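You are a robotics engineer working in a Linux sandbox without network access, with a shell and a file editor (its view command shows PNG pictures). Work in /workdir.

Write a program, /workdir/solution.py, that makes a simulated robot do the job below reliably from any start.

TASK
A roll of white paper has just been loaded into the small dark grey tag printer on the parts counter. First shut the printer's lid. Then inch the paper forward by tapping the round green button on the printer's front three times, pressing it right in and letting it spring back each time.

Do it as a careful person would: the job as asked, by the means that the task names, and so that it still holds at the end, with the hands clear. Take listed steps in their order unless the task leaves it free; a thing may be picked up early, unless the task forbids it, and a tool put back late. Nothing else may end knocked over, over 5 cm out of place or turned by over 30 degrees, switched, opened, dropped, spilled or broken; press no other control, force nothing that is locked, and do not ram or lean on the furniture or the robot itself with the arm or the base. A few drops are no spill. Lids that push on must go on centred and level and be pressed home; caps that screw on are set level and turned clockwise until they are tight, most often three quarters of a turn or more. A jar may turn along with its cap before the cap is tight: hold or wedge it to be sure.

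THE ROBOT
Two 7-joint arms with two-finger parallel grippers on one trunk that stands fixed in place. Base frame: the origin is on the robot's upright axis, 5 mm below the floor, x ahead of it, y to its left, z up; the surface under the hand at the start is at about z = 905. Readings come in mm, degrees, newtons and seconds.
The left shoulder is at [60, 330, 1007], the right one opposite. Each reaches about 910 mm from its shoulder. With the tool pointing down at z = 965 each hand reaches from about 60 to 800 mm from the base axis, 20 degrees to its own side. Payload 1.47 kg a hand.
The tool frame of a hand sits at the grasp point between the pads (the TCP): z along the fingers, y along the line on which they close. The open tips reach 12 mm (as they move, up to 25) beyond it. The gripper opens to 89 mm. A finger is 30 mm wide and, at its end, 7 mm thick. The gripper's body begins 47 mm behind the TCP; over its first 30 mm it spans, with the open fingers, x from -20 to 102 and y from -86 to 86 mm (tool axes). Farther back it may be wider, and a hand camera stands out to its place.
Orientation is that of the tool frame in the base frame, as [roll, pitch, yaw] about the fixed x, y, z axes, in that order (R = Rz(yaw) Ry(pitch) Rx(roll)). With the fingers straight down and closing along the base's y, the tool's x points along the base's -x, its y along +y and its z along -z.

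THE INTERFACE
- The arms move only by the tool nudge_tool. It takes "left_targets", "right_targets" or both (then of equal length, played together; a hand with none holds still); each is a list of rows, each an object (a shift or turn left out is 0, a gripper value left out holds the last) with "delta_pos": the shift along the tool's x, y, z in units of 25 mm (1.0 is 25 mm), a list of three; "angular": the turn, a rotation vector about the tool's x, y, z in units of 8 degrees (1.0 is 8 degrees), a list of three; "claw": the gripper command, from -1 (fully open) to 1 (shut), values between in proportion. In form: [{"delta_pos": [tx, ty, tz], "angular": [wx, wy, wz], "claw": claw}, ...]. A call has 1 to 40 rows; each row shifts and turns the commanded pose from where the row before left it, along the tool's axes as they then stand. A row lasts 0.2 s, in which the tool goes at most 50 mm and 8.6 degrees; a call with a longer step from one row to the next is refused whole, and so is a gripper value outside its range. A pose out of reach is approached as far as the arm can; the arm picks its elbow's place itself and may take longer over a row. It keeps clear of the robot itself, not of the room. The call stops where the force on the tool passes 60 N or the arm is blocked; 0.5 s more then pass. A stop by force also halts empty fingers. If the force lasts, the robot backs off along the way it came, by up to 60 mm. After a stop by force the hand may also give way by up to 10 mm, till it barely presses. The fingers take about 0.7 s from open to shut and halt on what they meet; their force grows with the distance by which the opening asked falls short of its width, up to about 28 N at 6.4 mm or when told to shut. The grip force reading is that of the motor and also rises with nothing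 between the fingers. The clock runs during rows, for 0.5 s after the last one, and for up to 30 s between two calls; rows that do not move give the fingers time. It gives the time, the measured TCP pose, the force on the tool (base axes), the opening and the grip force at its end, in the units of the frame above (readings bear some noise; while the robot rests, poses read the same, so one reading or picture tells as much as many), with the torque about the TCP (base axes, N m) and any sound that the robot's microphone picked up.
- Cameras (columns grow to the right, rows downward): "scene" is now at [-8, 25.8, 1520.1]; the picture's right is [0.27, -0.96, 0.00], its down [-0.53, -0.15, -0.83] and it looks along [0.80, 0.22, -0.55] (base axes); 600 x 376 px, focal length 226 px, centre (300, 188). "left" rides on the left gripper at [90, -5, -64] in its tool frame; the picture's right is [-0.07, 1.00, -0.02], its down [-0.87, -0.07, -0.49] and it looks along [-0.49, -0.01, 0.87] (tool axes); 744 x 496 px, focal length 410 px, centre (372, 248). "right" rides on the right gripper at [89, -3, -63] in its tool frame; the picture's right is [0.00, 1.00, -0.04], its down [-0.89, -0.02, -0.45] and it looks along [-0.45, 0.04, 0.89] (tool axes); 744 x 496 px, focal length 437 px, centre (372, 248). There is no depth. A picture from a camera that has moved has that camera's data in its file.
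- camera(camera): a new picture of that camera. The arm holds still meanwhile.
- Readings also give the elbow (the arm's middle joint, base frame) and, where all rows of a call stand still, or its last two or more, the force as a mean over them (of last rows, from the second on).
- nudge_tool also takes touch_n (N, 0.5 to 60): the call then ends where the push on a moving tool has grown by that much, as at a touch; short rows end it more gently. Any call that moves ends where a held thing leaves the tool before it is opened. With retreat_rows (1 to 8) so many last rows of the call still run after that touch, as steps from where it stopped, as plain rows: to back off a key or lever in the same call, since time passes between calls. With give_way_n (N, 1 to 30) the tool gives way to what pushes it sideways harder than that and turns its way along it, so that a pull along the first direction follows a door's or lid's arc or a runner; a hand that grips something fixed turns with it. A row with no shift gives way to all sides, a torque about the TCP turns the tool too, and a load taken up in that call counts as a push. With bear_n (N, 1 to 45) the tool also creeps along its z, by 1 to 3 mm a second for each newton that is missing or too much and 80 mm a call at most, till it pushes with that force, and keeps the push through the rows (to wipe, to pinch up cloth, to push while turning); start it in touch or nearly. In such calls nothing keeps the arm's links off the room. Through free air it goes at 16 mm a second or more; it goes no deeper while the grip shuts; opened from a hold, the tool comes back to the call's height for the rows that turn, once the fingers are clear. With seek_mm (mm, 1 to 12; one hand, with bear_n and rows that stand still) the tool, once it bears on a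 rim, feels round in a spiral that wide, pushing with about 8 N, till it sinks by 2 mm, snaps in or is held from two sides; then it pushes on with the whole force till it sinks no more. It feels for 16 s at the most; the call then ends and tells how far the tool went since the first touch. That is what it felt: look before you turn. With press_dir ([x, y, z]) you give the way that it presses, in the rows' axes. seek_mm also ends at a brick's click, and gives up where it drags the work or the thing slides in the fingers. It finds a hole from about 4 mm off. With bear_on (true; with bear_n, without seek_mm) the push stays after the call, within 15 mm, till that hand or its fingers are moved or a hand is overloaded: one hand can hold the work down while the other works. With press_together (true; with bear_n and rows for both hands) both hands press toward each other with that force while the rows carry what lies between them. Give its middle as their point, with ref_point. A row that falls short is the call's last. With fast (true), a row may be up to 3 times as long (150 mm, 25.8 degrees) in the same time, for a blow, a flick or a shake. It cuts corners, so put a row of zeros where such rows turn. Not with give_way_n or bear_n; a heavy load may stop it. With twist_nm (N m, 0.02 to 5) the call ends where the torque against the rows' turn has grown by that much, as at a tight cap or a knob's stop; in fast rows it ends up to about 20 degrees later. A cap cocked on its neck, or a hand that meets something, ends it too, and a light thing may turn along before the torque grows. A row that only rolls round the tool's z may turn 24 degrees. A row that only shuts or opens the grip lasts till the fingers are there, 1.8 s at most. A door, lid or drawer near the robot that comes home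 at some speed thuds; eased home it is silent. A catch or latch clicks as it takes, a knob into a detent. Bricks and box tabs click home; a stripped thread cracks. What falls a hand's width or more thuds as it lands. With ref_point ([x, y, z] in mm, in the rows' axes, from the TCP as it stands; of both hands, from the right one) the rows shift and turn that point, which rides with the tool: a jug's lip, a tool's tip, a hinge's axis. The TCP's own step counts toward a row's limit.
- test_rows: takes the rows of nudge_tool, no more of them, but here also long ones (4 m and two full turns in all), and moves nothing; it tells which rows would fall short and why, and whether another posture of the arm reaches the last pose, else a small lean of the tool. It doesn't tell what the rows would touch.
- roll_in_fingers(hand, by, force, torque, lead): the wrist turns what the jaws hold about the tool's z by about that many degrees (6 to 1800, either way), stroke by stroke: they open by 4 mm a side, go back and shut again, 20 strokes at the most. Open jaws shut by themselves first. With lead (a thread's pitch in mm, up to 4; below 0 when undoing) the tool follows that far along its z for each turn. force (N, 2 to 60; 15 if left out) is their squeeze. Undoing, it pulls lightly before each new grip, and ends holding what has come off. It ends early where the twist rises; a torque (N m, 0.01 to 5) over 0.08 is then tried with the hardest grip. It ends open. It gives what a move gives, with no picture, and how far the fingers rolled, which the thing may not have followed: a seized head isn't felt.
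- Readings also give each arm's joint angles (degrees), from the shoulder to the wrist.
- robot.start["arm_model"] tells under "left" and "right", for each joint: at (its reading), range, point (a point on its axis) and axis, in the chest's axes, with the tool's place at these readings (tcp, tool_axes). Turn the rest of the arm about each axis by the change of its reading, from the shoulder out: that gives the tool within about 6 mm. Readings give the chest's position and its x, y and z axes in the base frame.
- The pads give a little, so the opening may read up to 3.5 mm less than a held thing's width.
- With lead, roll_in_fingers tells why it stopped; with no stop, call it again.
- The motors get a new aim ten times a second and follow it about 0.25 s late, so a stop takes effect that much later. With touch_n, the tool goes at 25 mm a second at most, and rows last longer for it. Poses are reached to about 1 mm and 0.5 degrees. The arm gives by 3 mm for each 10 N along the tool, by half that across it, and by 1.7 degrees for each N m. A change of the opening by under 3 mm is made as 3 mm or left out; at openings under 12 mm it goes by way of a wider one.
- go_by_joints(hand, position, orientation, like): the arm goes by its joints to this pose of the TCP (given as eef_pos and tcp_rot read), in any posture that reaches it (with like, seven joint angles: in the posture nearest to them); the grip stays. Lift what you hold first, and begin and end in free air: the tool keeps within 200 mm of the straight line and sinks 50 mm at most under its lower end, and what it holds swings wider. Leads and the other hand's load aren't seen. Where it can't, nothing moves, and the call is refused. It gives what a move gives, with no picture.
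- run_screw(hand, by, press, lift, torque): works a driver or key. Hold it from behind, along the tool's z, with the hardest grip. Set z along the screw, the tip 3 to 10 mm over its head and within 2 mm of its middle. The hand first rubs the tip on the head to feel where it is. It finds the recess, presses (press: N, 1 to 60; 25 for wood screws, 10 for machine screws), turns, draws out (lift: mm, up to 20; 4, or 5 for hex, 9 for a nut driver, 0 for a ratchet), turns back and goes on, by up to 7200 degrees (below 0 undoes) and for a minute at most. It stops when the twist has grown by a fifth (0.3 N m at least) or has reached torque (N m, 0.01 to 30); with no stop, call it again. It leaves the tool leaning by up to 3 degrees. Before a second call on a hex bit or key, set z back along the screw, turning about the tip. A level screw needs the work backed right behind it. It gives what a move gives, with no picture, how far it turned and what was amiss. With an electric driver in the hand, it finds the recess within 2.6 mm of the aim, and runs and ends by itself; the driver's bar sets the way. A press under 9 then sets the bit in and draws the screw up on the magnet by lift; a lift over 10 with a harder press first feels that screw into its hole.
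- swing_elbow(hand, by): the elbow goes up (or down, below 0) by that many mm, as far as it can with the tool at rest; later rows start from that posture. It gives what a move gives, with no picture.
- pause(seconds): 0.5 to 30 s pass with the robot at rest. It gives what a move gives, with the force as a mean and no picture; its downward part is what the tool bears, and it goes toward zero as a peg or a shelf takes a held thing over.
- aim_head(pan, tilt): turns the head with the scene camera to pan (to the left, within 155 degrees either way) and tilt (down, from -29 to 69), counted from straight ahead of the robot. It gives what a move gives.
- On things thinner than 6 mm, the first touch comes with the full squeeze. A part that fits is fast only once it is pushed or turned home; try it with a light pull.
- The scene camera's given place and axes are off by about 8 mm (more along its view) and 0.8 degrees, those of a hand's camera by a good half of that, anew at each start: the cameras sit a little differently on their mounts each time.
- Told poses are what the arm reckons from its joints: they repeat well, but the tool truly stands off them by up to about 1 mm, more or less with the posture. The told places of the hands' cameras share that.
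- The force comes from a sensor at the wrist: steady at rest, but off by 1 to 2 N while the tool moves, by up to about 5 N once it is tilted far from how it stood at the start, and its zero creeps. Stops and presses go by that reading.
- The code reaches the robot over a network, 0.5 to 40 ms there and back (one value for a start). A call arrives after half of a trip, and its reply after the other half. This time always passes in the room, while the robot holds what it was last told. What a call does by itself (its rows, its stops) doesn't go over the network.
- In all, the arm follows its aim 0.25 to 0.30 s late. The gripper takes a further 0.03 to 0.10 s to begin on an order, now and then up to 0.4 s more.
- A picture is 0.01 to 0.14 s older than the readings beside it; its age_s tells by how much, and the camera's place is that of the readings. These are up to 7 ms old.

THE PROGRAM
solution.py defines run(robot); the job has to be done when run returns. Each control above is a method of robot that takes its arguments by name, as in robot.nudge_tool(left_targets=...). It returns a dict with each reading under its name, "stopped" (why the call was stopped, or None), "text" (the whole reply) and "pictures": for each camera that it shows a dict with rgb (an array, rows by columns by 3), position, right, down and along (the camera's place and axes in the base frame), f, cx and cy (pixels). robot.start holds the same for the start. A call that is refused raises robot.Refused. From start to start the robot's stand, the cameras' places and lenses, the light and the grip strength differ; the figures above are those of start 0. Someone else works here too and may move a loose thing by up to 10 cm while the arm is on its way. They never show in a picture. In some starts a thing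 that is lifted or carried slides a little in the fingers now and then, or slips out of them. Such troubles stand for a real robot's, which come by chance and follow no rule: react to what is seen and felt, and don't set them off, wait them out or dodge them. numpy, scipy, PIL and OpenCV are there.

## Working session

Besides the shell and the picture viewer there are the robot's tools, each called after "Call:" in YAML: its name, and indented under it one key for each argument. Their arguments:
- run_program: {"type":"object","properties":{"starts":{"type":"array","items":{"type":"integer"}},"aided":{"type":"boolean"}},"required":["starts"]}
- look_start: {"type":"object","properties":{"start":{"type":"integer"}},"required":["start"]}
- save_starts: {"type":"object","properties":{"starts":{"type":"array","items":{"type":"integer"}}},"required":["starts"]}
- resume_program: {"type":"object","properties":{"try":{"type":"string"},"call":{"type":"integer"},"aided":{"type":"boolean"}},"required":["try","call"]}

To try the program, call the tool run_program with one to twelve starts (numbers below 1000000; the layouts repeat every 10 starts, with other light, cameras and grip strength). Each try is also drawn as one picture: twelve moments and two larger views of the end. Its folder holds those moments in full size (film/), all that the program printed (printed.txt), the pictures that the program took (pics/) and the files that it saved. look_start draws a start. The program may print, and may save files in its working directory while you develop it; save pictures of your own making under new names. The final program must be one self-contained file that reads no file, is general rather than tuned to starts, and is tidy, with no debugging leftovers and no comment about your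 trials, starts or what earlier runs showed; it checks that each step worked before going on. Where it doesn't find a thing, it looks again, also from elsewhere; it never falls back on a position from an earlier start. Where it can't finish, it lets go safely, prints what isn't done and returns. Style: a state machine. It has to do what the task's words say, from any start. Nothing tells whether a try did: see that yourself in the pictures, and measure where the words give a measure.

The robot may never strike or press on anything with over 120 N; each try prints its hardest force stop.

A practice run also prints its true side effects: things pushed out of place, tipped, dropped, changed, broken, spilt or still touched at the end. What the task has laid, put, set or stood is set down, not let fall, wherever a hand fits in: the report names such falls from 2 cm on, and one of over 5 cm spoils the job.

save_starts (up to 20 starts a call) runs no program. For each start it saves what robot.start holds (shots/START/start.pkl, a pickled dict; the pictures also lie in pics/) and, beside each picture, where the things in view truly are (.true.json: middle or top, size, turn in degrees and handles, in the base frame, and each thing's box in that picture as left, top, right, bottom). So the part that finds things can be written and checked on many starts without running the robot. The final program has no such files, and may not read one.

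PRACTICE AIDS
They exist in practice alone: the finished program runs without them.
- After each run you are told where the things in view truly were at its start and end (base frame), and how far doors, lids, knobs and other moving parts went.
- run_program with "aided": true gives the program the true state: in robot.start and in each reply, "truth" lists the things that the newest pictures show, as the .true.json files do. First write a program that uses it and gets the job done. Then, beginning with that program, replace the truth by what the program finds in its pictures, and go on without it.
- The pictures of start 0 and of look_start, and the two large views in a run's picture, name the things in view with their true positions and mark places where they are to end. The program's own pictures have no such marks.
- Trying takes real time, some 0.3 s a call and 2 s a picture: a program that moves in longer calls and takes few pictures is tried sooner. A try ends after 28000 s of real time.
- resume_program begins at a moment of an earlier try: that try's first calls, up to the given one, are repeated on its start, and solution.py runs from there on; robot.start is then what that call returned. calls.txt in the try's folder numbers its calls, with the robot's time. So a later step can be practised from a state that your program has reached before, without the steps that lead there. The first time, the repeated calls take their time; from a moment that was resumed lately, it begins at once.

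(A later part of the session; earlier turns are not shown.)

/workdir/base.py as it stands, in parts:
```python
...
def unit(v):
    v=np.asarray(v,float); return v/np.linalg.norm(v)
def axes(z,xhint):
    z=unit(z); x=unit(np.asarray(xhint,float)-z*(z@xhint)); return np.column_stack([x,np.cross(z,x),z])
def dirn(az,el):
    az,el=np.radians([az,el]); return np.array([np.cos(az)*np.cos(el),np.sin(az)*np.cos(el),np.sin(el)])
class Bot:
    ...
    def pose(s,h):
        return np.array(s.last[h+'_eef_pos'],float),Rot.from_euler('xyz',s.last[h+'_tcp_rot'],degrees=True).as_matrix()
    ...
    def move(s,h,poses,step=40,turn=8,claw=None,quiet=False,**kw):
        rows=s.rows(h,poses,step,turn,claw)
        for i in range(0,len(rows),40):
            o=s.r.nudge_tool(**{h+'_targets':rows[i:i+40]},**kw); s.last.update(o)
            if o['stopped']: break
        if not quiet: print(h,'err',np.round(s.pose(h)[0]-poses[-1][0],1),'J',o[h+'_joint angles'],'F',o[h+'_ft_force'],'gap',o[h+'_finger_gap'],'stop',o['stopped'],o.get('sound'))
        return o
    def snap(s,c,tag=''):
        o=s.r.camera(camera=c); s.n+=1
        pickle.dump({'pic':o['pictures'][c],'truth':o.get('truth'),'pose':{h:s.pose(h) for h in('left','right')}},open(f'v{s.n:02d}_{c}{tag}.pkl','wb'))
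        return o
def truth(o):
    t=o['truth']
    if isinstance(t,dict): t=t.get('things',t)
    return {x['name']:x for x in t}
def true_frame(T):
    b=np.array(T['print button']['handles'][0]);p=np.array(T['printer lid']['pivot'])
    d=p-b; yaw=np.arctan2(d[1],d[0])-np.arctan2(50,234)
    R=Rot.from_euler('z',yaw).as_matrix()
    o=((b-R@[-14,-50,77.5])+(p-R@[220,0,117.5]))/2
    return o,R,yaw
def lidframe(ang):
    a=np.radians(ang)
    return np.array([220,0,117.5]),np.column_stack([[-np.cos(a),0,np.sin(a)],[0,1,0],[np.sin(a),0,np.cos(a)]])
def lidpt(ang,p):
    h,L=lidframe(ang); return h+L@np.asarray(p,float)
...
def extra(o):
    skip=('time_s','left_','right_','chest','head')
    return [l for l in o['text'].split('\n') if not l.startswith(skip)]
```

View /workdir/runs/003_start0/film.png

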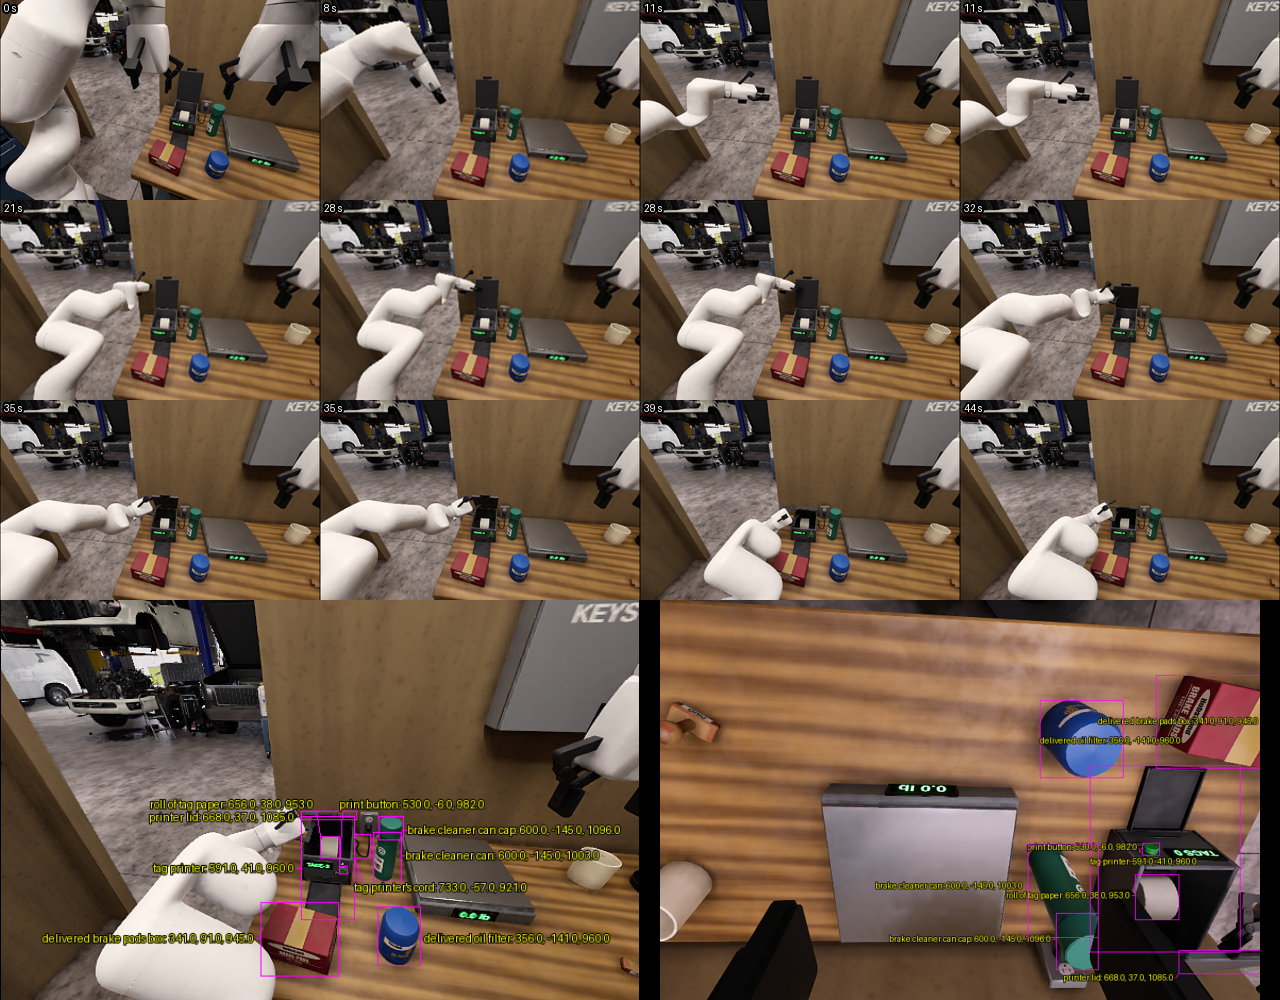

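```bash
cd /workdir && grep wall runs/003_start0/printed.txt; cat base.py > solution.py; cat >> solution.py <<'EOF'
def run(robot):
    b=Bot(robot)
    T=truth(robot.start);o,P,yaw=true_frame(T);ang=T['printer lid']['now']
    W=lambda p,R:(o+P@np.asarray(p,float),P@R)
    def rep(r,tag):
        p,R=b.pose('left');t=truth(r)
        print(tag,'t',r['time_s'],'tcp',np.round((p-o)@P,1),'F',np.round(np.array(r['left_ft_force'])@P,1),'lid',t.get('printer lid',{}).get('now'),'btn',t.get('print button',{}).get('now'),[e for e in extra(r) if 'allow a turn' not in e])
    p,R=b.pose('right')
    b.move('right',[(np.array([300,-330,1360.]),R)])
    robot.aim_head(pan=5,tilt=30)
    b.move('left',[W((-160,30,370),axes(dirn(0,-65),[-1,0,0]))]); b.snap('left')
    p,R=b.pose('left')
    mid=np.array([450,230,1280.])
    hz=np.degrees(yaw)-55
    b.move('left',[((p+mid)/2,axes([0,0,-1.],dirn(-100,0))),(mid,axes(dirn(hz,-70),dirn(hz,0)))])
    Q=axes(dirn(-55,-20),[0,0,1])
    b.move('left',[W((-10,200,340),Q)]); b.snap('left')
    gap=70
    def hook(a,depth,clear,rr=185):
        z=dirn(-55,-15-20*np.clip((90-a)/45,0,1))
        t=lidframe(a)[1][:,2]; n=unit(t-z*(z@t)); Rr=np.column_stack([np.cross(-n,z),-n,z])
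        E=lidpt(a,(rr,80,6))
        return W(E+z*(depth-19)+n*(clear-gap/2),Rr)
    r=b.move('left',[hook(ang,-60,10)],claw=1-2*gap/89); b.snap('left')
    r=b.move('left',[hook(ang,25,10)],step=5,touch_n=5); rep(r,'in'); b.snap('left')
    r=b.move('left',[hook(a,28,0) for a in (85,80,70,60,50,40)],step=8); rep(r,'hooked')
    r=b.move('left',[hook(40,28,15),hook(40,-50,15)],step=15); rep(r,'out'); b.snap('left')
    Q=axes(dirn(-55,-55),[0,0,1])
    def push(a,up,rr=195,v=25):
        return W(lidpt(a,(rr,v,6+up))-Q@[-12,0,25],Q)
    p,R=b.pose('left')
    r=b.move('left',[(p+[0,0,60],P@Q),push(40,35)],claw=1); rep(r,'above')
    r=b.move('left',[push(a,0) for a in (40,30,20,10,5)],step=8); rep(r,'5'); b.snap('scene')
    for up in np.arange(12,-14,-1.5):
        r=b.move('left',[push(0,up)],quiet=True); rep(r,f'up{up}')
        if r['left_ft_force'][2]>15: break
    r=b.move('left',[push(0,60)]); rep(r,'lifted'); b.snap('scene')
    Q=axes(dirn(-30,-50),[1,0,0])
    def btn(du,dz=0): return W(np.array([-14+du,-50,77.5+dz])-Q@[12,0,25],Q)
    r=b.move('left',[btn(-60,110)]);b.snap('left')
    r=b.move('left',[btn(-30,0),btn(-6)],step=15); rep(r,'ready'); b.snap('left'); b.snap('scene')
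    for i in range(22):
        r=robot.nudge_tool(left_targets=[{'delta_pos':(Q.T@[0.7,0,0]/25).tolist()}]);b.last.update(r); rep(r,f'b{i}')
        if np.array(r['left_ft_force'])@P[:,0]<-18: break
    b.snap('scene')
    r=b.move('left',[btn(-10)]); rep(r,'back')
    rows=[{'delta_pos':(Q.T@[2,0,0]/25).tolist()}]*12+[{'delta_pos':(Q.T@[-7,0,0]/25).tolist()}]*2
    r=robot.nudge_tool(left_targets=rows,touch_n=10,retreat_rows=2);b.last.update(r); rep(r,'tap'); print({k:v for k,v in r.items() if k not in('truth','text','pictures')})
    r=b.move('left',[btn(-30,0),btn(-60,110),W((-150,30,230),axes(dirn(-20,-10),[0,0,1]))]);b.snap('left');b.snap('scene')
EOF
```

```text
wall tcp [263.7 130.7 269.7] F [ 1.6 -0.1  0.5] lid 95.0 btn -0.0 elbow [221.0, 262.8, 1249.1] ["left joints allow a turn about the tool's z of: [80.0, -260.0]", "stopped in row 25 (left hand): the force on the tool changed by as much as was asked; the commanded pose now lies on the row's line, as far along as the tool got"]
```

Call:
run_program:
  starts: [9,2]
  aided: true

```text
start 9: the program ran to its end; ended at 71 s after 58 calls; force stops 0; side effects: printer print was not taken as far as it goes; picture: runs/004_start9/film.png
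truly, at the start (base frame, mm): printer lid middle [813.0, 27.0, 1133.0], turned to 92.4 degrees (shut 0.0, open 95.0); print button middle [575.0, -7.0, 980.0], slid to -0.0 (shut 0.0, open 4.0); penetrant can cap middle [547.0, -125.0, 1093.0], turned -133.0 degrees; delivered oil filter middle [376.0, -104.0, 958.0], turned -81.0 degrees; delivered brake pads box middle [344.0, 65.0, 941.0], turned -97.0 degrees; penetrant can middle [547.0, -125.0, 1001.0], turned -133.0 degrees
truly, at the end (base frame, mm): printer lid middle [704.0, 33.0, 1026.0], turned to 2.6 degrees (shut 0.0, open 95.0); print button middle [585.0, -12.0, 980.0], slid to -0.0 (shut 0.0, open 4.0); delivered brake pads box middle [344.0, 65.0, 941.0], turned -97.0 degrees; penetrant can cap middle [547.0, -125.0, 1093.0], turned -133.0 degrees; delivered oil filter middle [376.0, -104.0, 958.0], turned -81.0 degrees; penetrant can middle [547.0, -125.0, 1001.0], turned -133.0 degrees; tag printer middle [646.0, 35.0, 958.0], turned -92.0 degrees; roll of tag paper middle [711.0, 33.0, 951.0], turned -92.0 degrees; tag printer's cord middle [782.0, -60.0, 919.0]
truly, parts that move: printer lid turns from 0 (shut) to 95 (open) degrees: 92.4 at the start, 1.9 to 92.4 on the way, 2.6 at the end; print button slides from 0 (shut) to 4 (open) mm: -0 at the start, -0 to 4 on the way, -0 at the end; scale pan slides from 0 (shut) to 3 (open) mm: -0 at the start, -0 to -0 on the way, -0 at the end
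-45.9  91.1] F [-0.4  0.4  0.3] lid 2.6 btn -0.0 []
b6 t 51.5 tcp [-39.4 -45.3  91.1] F [-0.5  0.5  0.5] lid 2.6 btn -0.0 []
b7 t 52.3 tcp [-38.8 -45.4  91.2] F [-1.7  0.3  0.6] lid 2.6 btn 0.3 []
b8 t 53.1 tcp [-38.1 -45.5  91.1] F [-2.1  0.1  0.3] lid 2.6 btn 0.9 []
b9 t 53.9 tcp [-37.6 -45.3  91.1] F [-2.3 -0.3  0.3] lid 2.6 btn 1.4 []
b10 t 54.7 tcp [-37.1 -45.5  91.1] F [-2.8 -0.2  0.3] lid 2.6 btn 2.2 []
b11 t 55.5 tcp [-36.3 -45.6  91. ] F [-3.1 -0.2  0.4] lid 2.6 btn 2.7 ['heard: click']
b12 t 56.3 tcp [-36.1 -45.6  91. ] F [-3.4 -0.1  0.3] lid 2.6 btn 3.0 []
b13 t 57.1 tcp [-35.2 -45.5  90.9] F [-3.8 -0.1  0.3] lid 2.6 btn 3.9 []
b14 t 57.9 tcp [-35.  -45.4  90.9] F [-5.6  0.5  0.5] lid 2.6 btn 4.0 []
b15 t 58.7 tcp [-35.  -45.4  90.9] F [-5.6  0.5  0.5] lid 2.6 btn 4.0 []
b16 t 59.5 tcp [-34.1 -46.   91.1] F [-7.1  1.4  0.8] lid 2.6 btn 4.0 []
b17 t 60.3 tcp [-33.8 -46.1  91.1] F [-7.6  0.9  0.8] lid 2.6 btn 4.0 []
b18 t 61.1 tcp [-33.6 -46.2  91.1] F [-7.4  0.5  0.6] lid 2.6 btn 4.0 []
b19 t 61.9 tcp [-32.6 -46.6  91.2] F [-7.4  0.4  0.8] lid 2.6 btn 4.0 []
b20 t 62.6 tcp [-32.6 -46.6  91.2] F [-7.3  0.3  0.7] lid 2.6 btn 4.0 []
b21 t 63.5 tcp [-31.4 -47.   91.1] F [-7.5  0.3  0.6] lid 2.6 btn 4.0 []
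left err [ 2.9  0.9 -0.1] J [48.3, 0.6, -14.1, 130.8, -1.7, 8.3, 39.2] F [-0.7, 0.4, 0.2] gap 0.0 stop None None
back t 64.3 tcp [-45.1 -43.4  90.4] F [-0.7  0.4  0.2] lid 2.6 btn -0.0 []
tap t 67.8 tcp [-34.1 -42.7  90.4] F [-0.2  0.4  0.4] lid 2.6 btn -0.0 ['heard: click']
{'stopped': None, 'time_s': 67.8, 'left_eef_pos': [551.0, 1.6, 992.9], 'left_tcp_rot': [152.9, -31.1, 11.0], 'left_ft_force': [-0.2, 0.4, 0.4], 'left_moment': [-0.06, 0.02, -0.01], 'left_finger_gap': 0.0, 'left_grip_force': 21.2, 'left_joint angles': [47.6, 2.3, -13.7, 128.8, 1.9, 8.6, 35.7], 'left_elbow': [110.9, 292.1, 1298.0], 'right_eef_pos': [300.7, -329.2, 1360.4], 'right_tcp_rot': [180.0, 0.0, 179.9], 'right_ft_force': [-0.2, 0.0, 0.0], 'right_moment': [0.02, -0.04, 0.02], 'right_finger_gap': 88.7, 'right_grip_force': 0.1, 'right_joint angles': [30.3, -13.8, -18.3, 55.7, -6.3, 137.2, -172.1], 'right_elbow': [50.0, -354.9, 1303.1], "left joints allow a turn about the tool's z of": [210.0, -140.0], 'chest position': [-0.0, 0.0, 1006.8], 'chest axes': [[1.0, 0.0, 0.0001], [0.0, 1.0, 0.0], [-0.0001, 0.0, 1.0]], 'head pan, tilt': [4.9, 29.9], 'heard': 'click'}
left err [-0.7 -0.1 -1.1] J [-33.1, -53.4, 43.5, 159.4, -45.7, -41.4, 70.2] F [-0.7, 0.0, 0.3] gap 0.0 stop None None

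start 2: the program ran to its end; ended at 67 s after 58 calls; force stops 0; side effects: printer print was not taken as far as it goes; picture: runs/004_start2/film.png
truly, at the start (base frame, mm): printer lid middle [875.0, 195.0, 1124.0], turned to 95.0 degrees (shut 0.0, open 95.0); print button middle [762.0, -22.0, 972.0], slid to -0.0 (shut 0.0, open 4.0)
truly, at the end (base frame, mm): printer lid middle [803.0, 107.0, 1018.0], turned to 2.6 degrees (shut 0.0, open 95.0); print button middle [771.0, -16.0, 972.0], slid to -0.0 (shut 0.0, open 4.0); oil filter middle [727.0, -183.0, 950.0], turned 97.0 degrees; delivered brake pads box middle [548.0, -98.0, 933.0], turned -63.0 degrees; tag printer middle [768.0, 61.0, 950.0], turned -38.0 degrees; delivered oil filter middle [770.0, -316.0, 950.0], turned -55.0 degrees; scale pan middle [1033.0, -166.0, 952.0], slid to -0.0 (shut 0.0, open 3.0); core scale middle [1033.0, -166.0, 920.0], turned -54.0 degrees
truly, parts that move: printer lid turns from 0 (shut) to 95 (open) degrees: 95 at the start, 2.2 to 95 on the way, 2.6 at the end; print button slides from 0 (shut) to 4 (open) mm: -0 at the start, -0 to 4 on the way, -0 at the end; scale pan slides from 0 (shut) to 3 (open) mm: -0 at the start, -0 to -0 on the way, -0 at the end
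43.9  89.5] F [-0.6  0.4 -0.2] lid 2.6 btn -0.0 []
b6 t 49.8 tcp [-39.1 -44.   89.6] F [-2.1  0.5 -0.2] lid 2.6 btn 0.4 []
b7 t 50.6 tcp [-38.6 -43.9  89.5] F [-2.4  0.5 -0.2] lid 2.6 btn 0.9 []
b8 t 51.3 tcp [-38.3 -43.9  89.5] F [-2.7  0.8 -0.3] lid 2.6 btn 1.2 []
b9 t 52.1 tcp [-37.8 -44.5  89.5] F [-3.1  0.5 -0.1] lid 2.6 btn 1.6 []
b10 t 52.9 tcp [-37.2 -44.5  89.5] F [-3.8  1.2 -0.2] lid 2.6 btn 2.3 []
b11 t 53.6 tcp [-36.7 -44.4  89.8] F [-4.   1.4 -0.3] lid 2.6 btn 2.5 ['heard: click']
b12 t 54.4 tcp [-36.6 -44.4  89.8] F [-4.3  1.5 -0.3] lid 2.6 btn 2.7 []
b13 t 55.1 tcp [-36.2 -44.5  89.7] F [-4.9  1.3 -0.2] lid 2.6 btn 3.2 []
b14 t 55.9 tcp [-35.9 -44.3  89.6] F [-5.1  1.8 -0.3] lid 2.6 btn 3.5 []
b15 t 56.7 tcp [-35.6 -44.2  89.6] F [-5.4  2.  -0.2] lid 2.6 btn 3.8 []
b16 t 57.4 tcp [-35.4 -44.3  89.6] F [-5.5  2.1 -0.4] lid 2.6 btn 3.9 []
b17 t 58.3 tcp [-34.9 -44.7  89.8] F [-5.7  0.4 -0.4] lid 2.6 btn 4.0 []
b18 t 59.0 tcp [-34.8 -44.7  89.8] F [-6.   0.2 -0.4] lid 2.6 btn 4.0 []
b19 t 59.8 tcp [-34.3 -44.9  89.8] F [-6.9 -0.2 -0.1] lid 2.6 btn 4.0 []
b20 t 60.6 tcp [-33.7 -45.   89.9] F [-7.   0.4 -0.2] lid 2.6 btn 4.0 []
b21 t 61.3 tcp [-32.8 -45.2  90.2] F [-7.1  0.3 -0.1] lid 2.6 btn 4.0 []
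left err [ 3.5  5.5 -0.1] J [26.4, 53.1, 25.0, 49.1, -59.6, 68.2, 114.3] F [-0.4, 0.5, -0.4] gap 0.0 stop None None
back t 62.2 tcp [-41.4 -43.8  90.4] F [ 0.1  0.6 -0.4] lid 2.6 btn -0.0 []
tap t 65.8 tcp [-31.3 -43.1  90.7] F [ 0.3  0.5 -0.3] lid 2.6 btn -0.0 ['heard: click']
{'stopped': None, 'time_s': 65.8, 'left_eef_pos': [742.7, -35.1, 985.2], 'left_tcp_rot': [153.4, -31.1, 65.6], 'left_ft_force': [-0.2, 0.5, -0.3], 'left_moment': [-0.04, -0.04, -0.06], 'left_finger_gap': 0.0, 'left_grip_force': 18.3, 'left_joint angles': [25.6, 52.9, 24.6, 49.5, -59.1, 67.5, 113.6], 'left_elbow': [287.1, 196.9, 1145.9], 'right_eef_pos': [300.3, -329.7, 1359.6], 'right_tcp_rot': [179.9, 0.0, 179.9], 'right_ft_force': [0.0, 0.1, 0.0], 'right_moment': [-0.01, 0.0, -0.01], 'right_finger_gap': 88.7, 'right_grip_force': 0.1, 'right_joint angles': [22.5, -13.6, -13.8, 56.3, -4.6, 136.8, -174.2], 'right_elbow': [47.2, -349.0, 1304.0], "left joints allow a turn about the tool's z of": [290.0, -60.0], 'chest position': [0.1, -0.3, 1007.0], 'chest axes': [[1.0, 0.0, 0.0], [0.0, 1.0, 0.0], [0.0, 0.0, 1.0]], 'head pan, tilt': [5.0, 30.0], 'heard': 'click'}
left err [ 95.7   0.5 -65.5] J [38.7, 61.5, 21.2, 21.0, -55.6, 82.4, 103.6] F [-0.2, 0.2, -0.5] gap 0.0 stop None None
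```

```bash
cd /workdir && for s in 9 2; do cut -c1-170 runs/004_start$s/printed.txt | grep -v '^b[0-9]' | head -38; done
```

```text
right err [0.5 0.5 0.5] J [30.3, -13.8, -18.3, 55.6, -6.4, 137.3, -172.2] F [0.0, 0.1, 0.0] gap 88.7 stop None None
left err [-0.2  0.2 -0.4] J [42.3, -14.3, -0.4, 88.7, -15.2, 85.8, -143.5] F [-0.2, 0.3, -0.2] gap 88.7 stop None None
left err [ 0.5 -0.2  0.2] J [20.6, -14.8, -12.3, 84.3, 12.5, 96.9, -47.4] F [-0.3, 0.2, 0.9] gap 88.7 stop None None
left err [-0.5 -0.3  0.7] J [29.2, -12.1, -35.1, 108.6, 64.3, 61.8, -89.1] F [-0.2, 1.2, 1.0] gap 88.7 stop None None
left err [ 0.6 -0.7  0. ] J [22.8, 27.3, -33.3, 72.9, 91.1, 67.4, -98.0] F [-0.4, 1.3, 0.0] gap 69.9 stop None None
left err [ 0.  -0.2  0.6] J [23.6, 38.7, -30.1, 59.0, 92.9, 60.5, -93.2] F [-0.5, 0.9, 1.0] gap 69.9 stop None None
in t 17.2 tcp [216.3  61.5 298. ] F [-0.6  0.9  1. ] lid 92.4 btn -0.0 []
left err [ 0.7 -0.3 -0.5] J [43.4, 7.2, -35.4, 103.8, 64.7, 48.3, -143.7] F [0.4, 0.7, 0.9] gap 69.9 stop None None
hooked t 23.4 tcp [ 62.1  77.  211.1] F [0.4 0.7 0.9] lid 38.0 btn -0.0 []
left err [-0.8  0.1  0.3] J [40.7, -1.1, -37.2, 103.7, 55.4, 54.3, -138.2] F [-0.1, 0.6, 0.7] gap 69.9 stop None None
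out t 25.6 tcp [ 34.6 128.2 267. ] F [-0.1  0.6  0.7] lid 38.0 btn -0.0 []
left err [0.5 0.2 0.6] J [36.0, 29.4, -36.1, 53.8, 44.3, 79.4, -51.9] F [-0.2, 0.5, 0.5] gap 0.0 stop None None
above t 29.2 tcp [ 94.8  29.  302.2] F [-0.2  0.5  0.5] lid 38.0 btn -0.0 []
left err [ 0.3 -0.1 -0.3] J [51.9, 7.8, -34.6, 103.1, 36.0, 48.0, -59.3] F [0.1, 0.7, 1.0] gap 0.0 stop None None
5 t 35.2 tcp [ 24.   28.6 167.5] F [0.1 0.7 1. ] lid 4.0 btn -0.0 []
up12.0 t 36.0 tcp [ 23.1  28.4 162.9] F [0.1 0.7 1. ] lid 2.7 btn -0.0 []
up10.5 t 36.8 tcp [ 22.9  28.6 162.5] F [-0.   0.6  3.1] lid 2.5 btn -0.0 []
up9.0 t 37.6 tcp [ 23.   28.8 162. ] F [2.2 0.  5.5] lid 2.4 btn -0.0 []
up7.5 t 38.4 tcp [ 23.   28.7 161.3] F [ 2.4 -0.   8.5] lid 2.3 btn -0.0 []
up6.0 t 39.2 tcp [ 22.9  28.5 160.5] F [ 1.4 -0.1 12.8] lid 2.1 btn -0.0 []
up4.5 t 40.0 tcp [ 22.8  28.8 159.9] F [ 2.5 -1.2 16.9] lid 1.9 btn -0.0 []
left err [ -1.6  -0.9 -15. ] J [50.8, 7.2, -34.0, 98.7, 32.9, 53.2, -55.8] F [0.1, 0.7, 1.0] gap 0.0 stop None None
lifted t 41.0 tcp [ 20.9  27.7 195.9] F [0.1 0.7 1. ] lid 2.6 btn -0.0 []
left err [0.3 0.5 0.1] J [49.4, -15.2, -10.8, 127.3, -12.1, 28.2, 49.9] F [-0.3, 0.4, 0.1] gap 0.0 stop None None
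left err [-0.5 -0.7  0.6] J [48.5, 0.8, -14.1, 129.9, -0.6, 9.6, 38.0] F [-0.4, 0.3, 0.2] gap 0.0 stop None None
ready t 45.9 tcp [-44.4 -45.3  91.1] F [-0.4  0.3  0.2] lid 2.6 btn -0.0 []
left err [ 2.9  0.9 -0.1] J [48.3, 0.6, -14.1, 130.8, -1.7, 8.3, 39.2] F [-0.7, 0.4, 0.2] gap 0.0 stop None None
back t 64.3 tcp [-45.1 -43.4  90.4] F [-0.7  0.4  0.2] lid 2.6 btn -0.0 []
tap t 67.8 tcp [-34.1 -42.7  90.4] F [-0.2  0.4  0.4] lid 2.6 btn -0.0 ['heard: click']
{'stopped': None, 'time_s': 67.8, 'left_eef_pos': [551.0, 1.6, 992.9], 'left_tcp_rot': [152.9, -31.1, 11.0], 'left_ft_force': [-0.2, 0.4, 0.4], 'left_moment': [-0.06, 0.0
left err [-0.7 -0.1 -1.1] J [-33.1, -53.4, 43.5, 159.4, -45.7, -41.4, 70.2] F [-0.7, 0.0, 0.3] gap 0.0 stop None None
right err [ 0.5 -0.2 -0.6] J [22.4, -13.6, -13.9, 56.3, -4.4, 136.8, -174.3] F [0.0, -0.1, -0.1] gap 88.7 stop None None
left err [-218.8  157.2   58.9] J [43.4, 20.8, 3.7, 22.8, -13.1, 134.3, -127.1] F [-0.1, 0.2, 0.2] gap 88.7 stop None None
left err [-0.7  0.2 -0.5] J [19.3, -20.0, -1.7, 90.9, -4.9, 89.5, 12.8] F [-0.1, 0.2, 0.1] gap 88.7 stop None None
left err [ 0.2  0.6 -1. ] J [-5.4, -24.0, 21.9, 127.5, -45.6, 9.7, 57.1] F [-0.6, 0.3, -0.3] gap 88.7 stop None None
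left err [ 0.5 -0.9  1.2] J [-29.2, 10.5, 33.3, 96.2, -91.5, 1.1, 81.3] F [-0.7, -0.1, 0.0] gap 70.0 stop None None
left err [ 0.1 -0.2 -0.1] J [-21.7, 29.1, 33.2, 78.5, -89.6, 7.7, 71.0] F [-0.7, 0.2, -0.3] gap 70.0 stop None None
in t 17.4 tcp [224.6  61.2 297.7] F [-0.3  0.7 -0.3] lid 95.0 btn -0.0 []
left err [-1.   0.5 -0.4] J [-23.4, 14.7, 46.4, 102.9, -65.0, 22.6, 6.6] F [-0.2, 0.4, 0.3] gap 70.0 stop None None
hooked t 23.8 tcp [ 61.2  78.3 211.2] F [0.2 0.4 0.3] lid 38.1 btn -0.0 []
left err [ 0.8 -0.1  0.2] J [-32.0, -4.0, 50.9, 112.6, -32.1, 19.2, -16.3] F [-0.7, 0.3, -0.2] gap 70.0 stop None None
out t 25.9 tcp [ 35.9 127.4 266.9] F [-0.2  0.7 -0.2] lid 38.1 btn -0.0 []
left err [-1.5  1.4  1.7] J [4.6, 43.6, 44.5, 35.6, -45.2, 75.8, 25.3] F [-0.6, 0.4, 0.9] gap 0.0 stop None None
above t 28.7 tcp [ 94.5  30.7 303.3] F [-0.1  0.7  0.9] lid 38.1 btn -0.0 []
left err [ 1.5  0.5 -1.8] J [-7.4, 32.4, 45.8, 79.4, -48.1, 50.6, 45.9] F [-0.4, 0.0, -0.4] gap 0.0 stop None None
5 t 33.9 tcp [ 25.   27.8 166. ] F [-0.3  0.3 -0.4] lid 3.5 btn -0.0 []
up12.0 t 34.6 tcp [ 22.3  28.  162.7] F [-0.   0.6  0.4] lid 2.7 btn -0.0 []
up10.5 t 35.6 tcp [ 22.2  28.5 162.3] F [-0.6  0.1  1.1] lid 2.6 btn -0.0 []
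up9.0 t 36.3 tcp [ 22.3  28.7 162. ] F [-0.5 -0.4  3.4] lid 2.5 btn -0.0 []
up7.5 t 37.1 tcp [ 22.3  28.7 161.5] F [-0.4  0.5  6.4] lid 2.5 btn -0.0 []
up6.0 t 37.9 tcp [ 22.3  28.5 161.1] F [ 0.5  1.8 11.9] lid 2.3 btn -0.0 []
up4.5 t 38.6 tcp [ 22.2  28.8 160.7] F [-0.6  2.3 15.9] lid 2.2 btn -0.0 []
left err [  1.1   1.1 -17.3] J [-5.1, 32.7, 45.7, 73.3, -45.1, 56.8, 42.3] F [-0.4, 0.2, -0.8] gap 0.0 stop None None
lifted t 39.6 tcp [ 24.   28.5 193.6] F [-0.1  0.4 -0.8] lid 2.6 btn -0.0 []
left err [ 2.5 15.   0.7] J [37.3, 59.3, 27.8, 19.8, -60.1, 84.1, 94.7] F [-0.2, 0.2, -0.2] gap 0.0 stop None None
left err [-0.2  0.7 -0.7] J [26.0, 52.9, 25.7, 49.7, -59.8, 68.0, 114.2] F [-0.3, 0.1, -0.3] gap 0.0 stop None None
ready t 44.5 tcp [-43.4 -43.9  89.8] F [-0.1  0.3 -0.3] lid 2.6 btn -0.0 []
left err [ 3.5  5.5 -0.1] J [26.4, 53.1, 25.0, 49.1, -59.6, 68.2, 114.3] F [-0.4, 0.5, -0.4] gap 0.0 stop None None
back t 62.2 tcp [-41.4 -43.8  90.4] F [ 0.1  0.6 -0.4] lid 2.6 btn -0.0 []
tap t 65.8 tcp [-31.3 -43.1  90.7] F [ 0.3  0.5 -0.3] lid 2.6 btn -0.0 ['heard: click']
{'stopped': None, 'time_s': 65.8, 'left_eef_pos': [742.7, -35.1, 985.2], 'left_tcp_rot': [153.4, -31.1, 65.6], 'left_ft_force': [-0.2, 0.5, -0.3], 'left_moment': [-0.04, 
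left err [ 95.7   0.5 -65.5] J [38.7, 61.5, 21.2, 21.0, -55.6, 82.4, 103.6] F [-0.2, 0.2, -0.5] gap 0.0 stop None None
```

View /workdir/runs/004_start9/film.png

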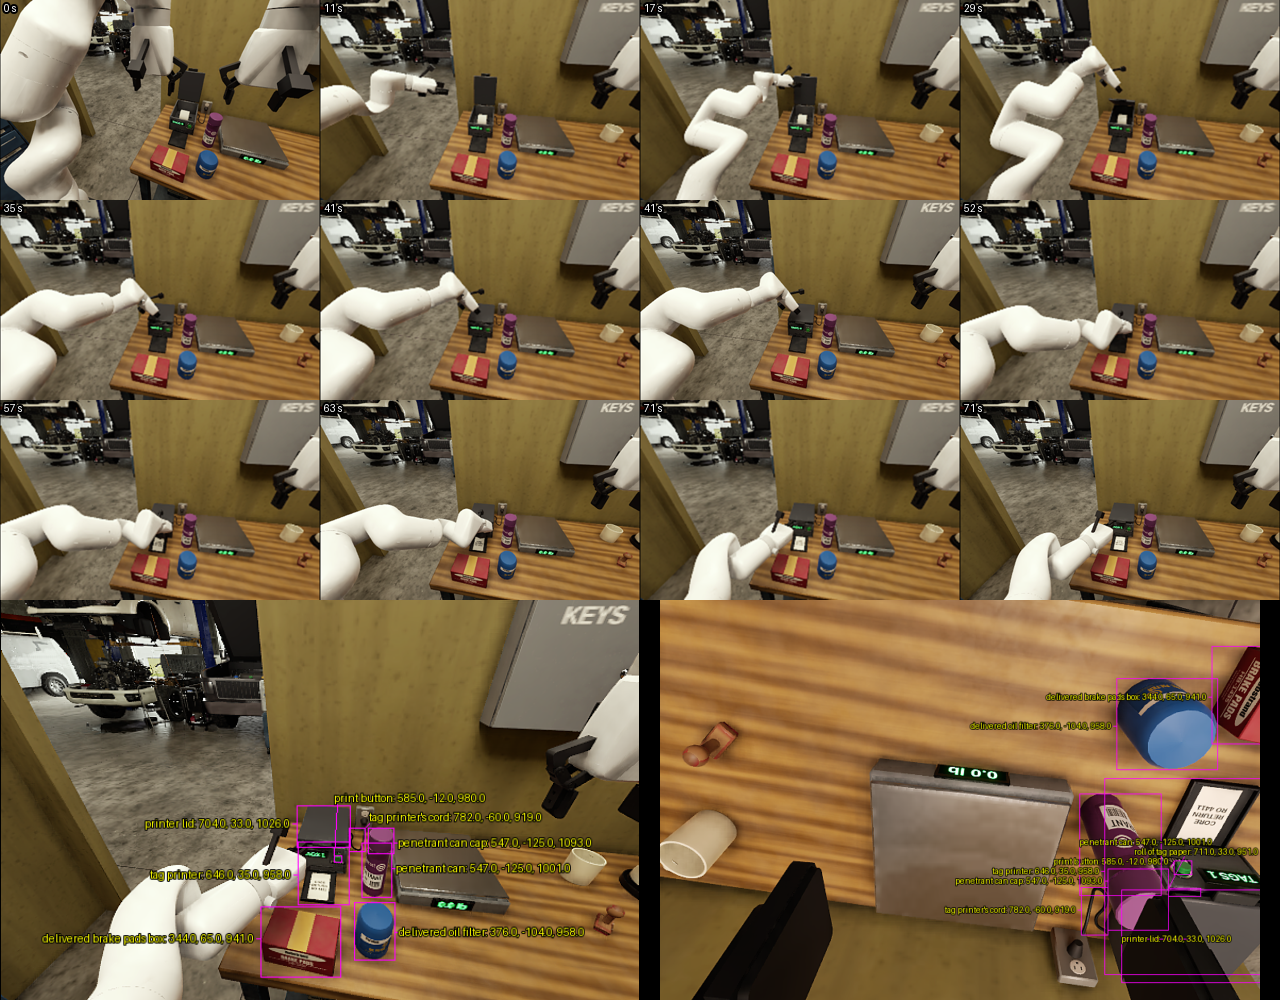

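```bash
cd /workdir && cat base.py > solution.py; cat >> solution.py <<'EOF'
def run(robot):
    b=Bot(robot)
    T=truth(robot.start);o,P,yaw=true_frame(T);ang=T['printer lid']['now']
    W=lambda p,R:(o+P@np.asarray(p,float),P@R)
    def rep(r,tag):
        p,R=b.pose('left');t=truth(r)
        print(tag,'t',r['time_s'],'tcp',np.round((p-o)@P,1),'F',np.round(np.array(r['left_ft_force'])@P,1),'lid',t.get('printer lid',{}).get('now'),'btn',t.get('print button',{}).get('now'),[e for e in extra(r) if 'allow a turn' not in e])
    def step(d,**kw):
        p,R=b.pose('left')
        r=robot.nudge_tool(left_targets=[{'delta_pos':(R.T@P@np.array(x,float)/25).tolist()} for x in d],**kw);b.last.update(r);return r
    c=o+P@[100,0,0]
    robot.aim_head(pan=5,tilt=30)
    phi=np.degrees(np.arctan2(c[1]+260,c[0]-330))
    b.move('right',[(np.array([330,-260,o[2]+400])+dirn(phi,0)*90,axes(dirn(phi,-58),dirn(phi+180,0)))]); b.snap('right')
    phi=np.degrees(yaw)*0.4
    b.move('left',[(c-310*dirn(phi,0)+[0,0,330],axes(dirn(phi,-52),dirn(phi+180,0)))]); b.snap('left')
    p,R=b.pose('left')
    mid=np.array([450,230,1280.])
    hz=np.degrees(yaw)-55
    b.move('left',[((p+mid)/2,axes([0,0,-1.],dirn(-100,0))),(mid,axes(dirn(hz,-70),dirn(hz,0)))])
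    Q=axes(dirn(-55,-12),[0,0,1])
    b.move('left',[W((-30,240,340),Q)]); b.snap('left'); b.snap('scene')
    gap=70
    def hook(a,depth,clear,rr=185):
        z=dirn(-55,-15-20*np.clip((90-a)/45,0,1))
        t=lidframe(a)[1][:,2]; n=unit(t-z*(z@t)); Rr=np.column_stack([np.cross(-n,z),-n,z])
        E=lidpt(a,(rr,80,6))
        return W(E+z*(depth-19)+n*(clear-gap/2),Rr)
    r=b.move('left',[hook(ang,-70,10)],claw=1-2*gap/89); b.snap('left'); b.snap('right')
    r=b.move('left',[hook(ang,25,10)],step=5,touch_n=5); rep(r,'in')
    r=b.move('left',[hook(a,28,0) for a in (85,80,70,60,50,40)],step=8); rep(r,'hooked')
    r=b.move('left',[hook(40,28,15),hook(40,-50,15)],step=15); rep(r,'out'); b.snap('right')
    Q=axes(dirn(-55,-55),[0,0,1])
    def push(a,up,rr=195,v=10):
        return W(lidpt(a,(rr,v,6+up))-Q@[-12,0,25],Q)
    p,R=b.pose('left')
    r=b.move('left',[(p+[0,0,60],P@Q),push(40,30)],claw=1); rep(r,'above')
    r=b.move('left',[push(a,0) for a in (40,30,20,10,4)],step=8); rep(r,'4')
    for i in range(22):
        r=step([(0,0,-1.2)]); rep(r,f'down{i}')
        if r['left_ft_force'][2]>48 or (truth(r).get('printer lid',{}).get('now',5)<0.3 and r['left_ft_force'][2]>12): break
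    r=step([(0,0,8)]*8); rep(r,'lifted'); b.snap('right')
    Q=axes(dirn(-30,-50),[1,0,0])
    def btn(du,dz=0): return W(np.array([-14+du,-50,77.5+dz])-Q@[12,0,25],Q)
    r=b.move('left',[btn(-45,90)])
    r=b.move('left',[btn(-25,5),btn(-4,5)],step=15); rep(r,'ready'); b.snap('right'); b.snap('left')
    for i in range(12):
        r=step([(1,0,-0.8)]); rep(r,f'slope{i}')
    r=step([(-6,0,1.5)]*2); rep(r,'back')
    for i in range(13):
        r=step([(1,0,0)]); rep(r,f'level{i}')
    r=step([(-6,0,0)]*2); rep(r,'back')
    r=step([(6,0,0)]*2+[(0,0,0)]+[(-6,0,0)]*2); rep(r,'tap')
    r=b.move('left',[btn(-30,0),btn(-45,90),W((-60,150,260),Q)]); rep(r,'end');b.snap('right')
EOF
```

```text
(no output)
```

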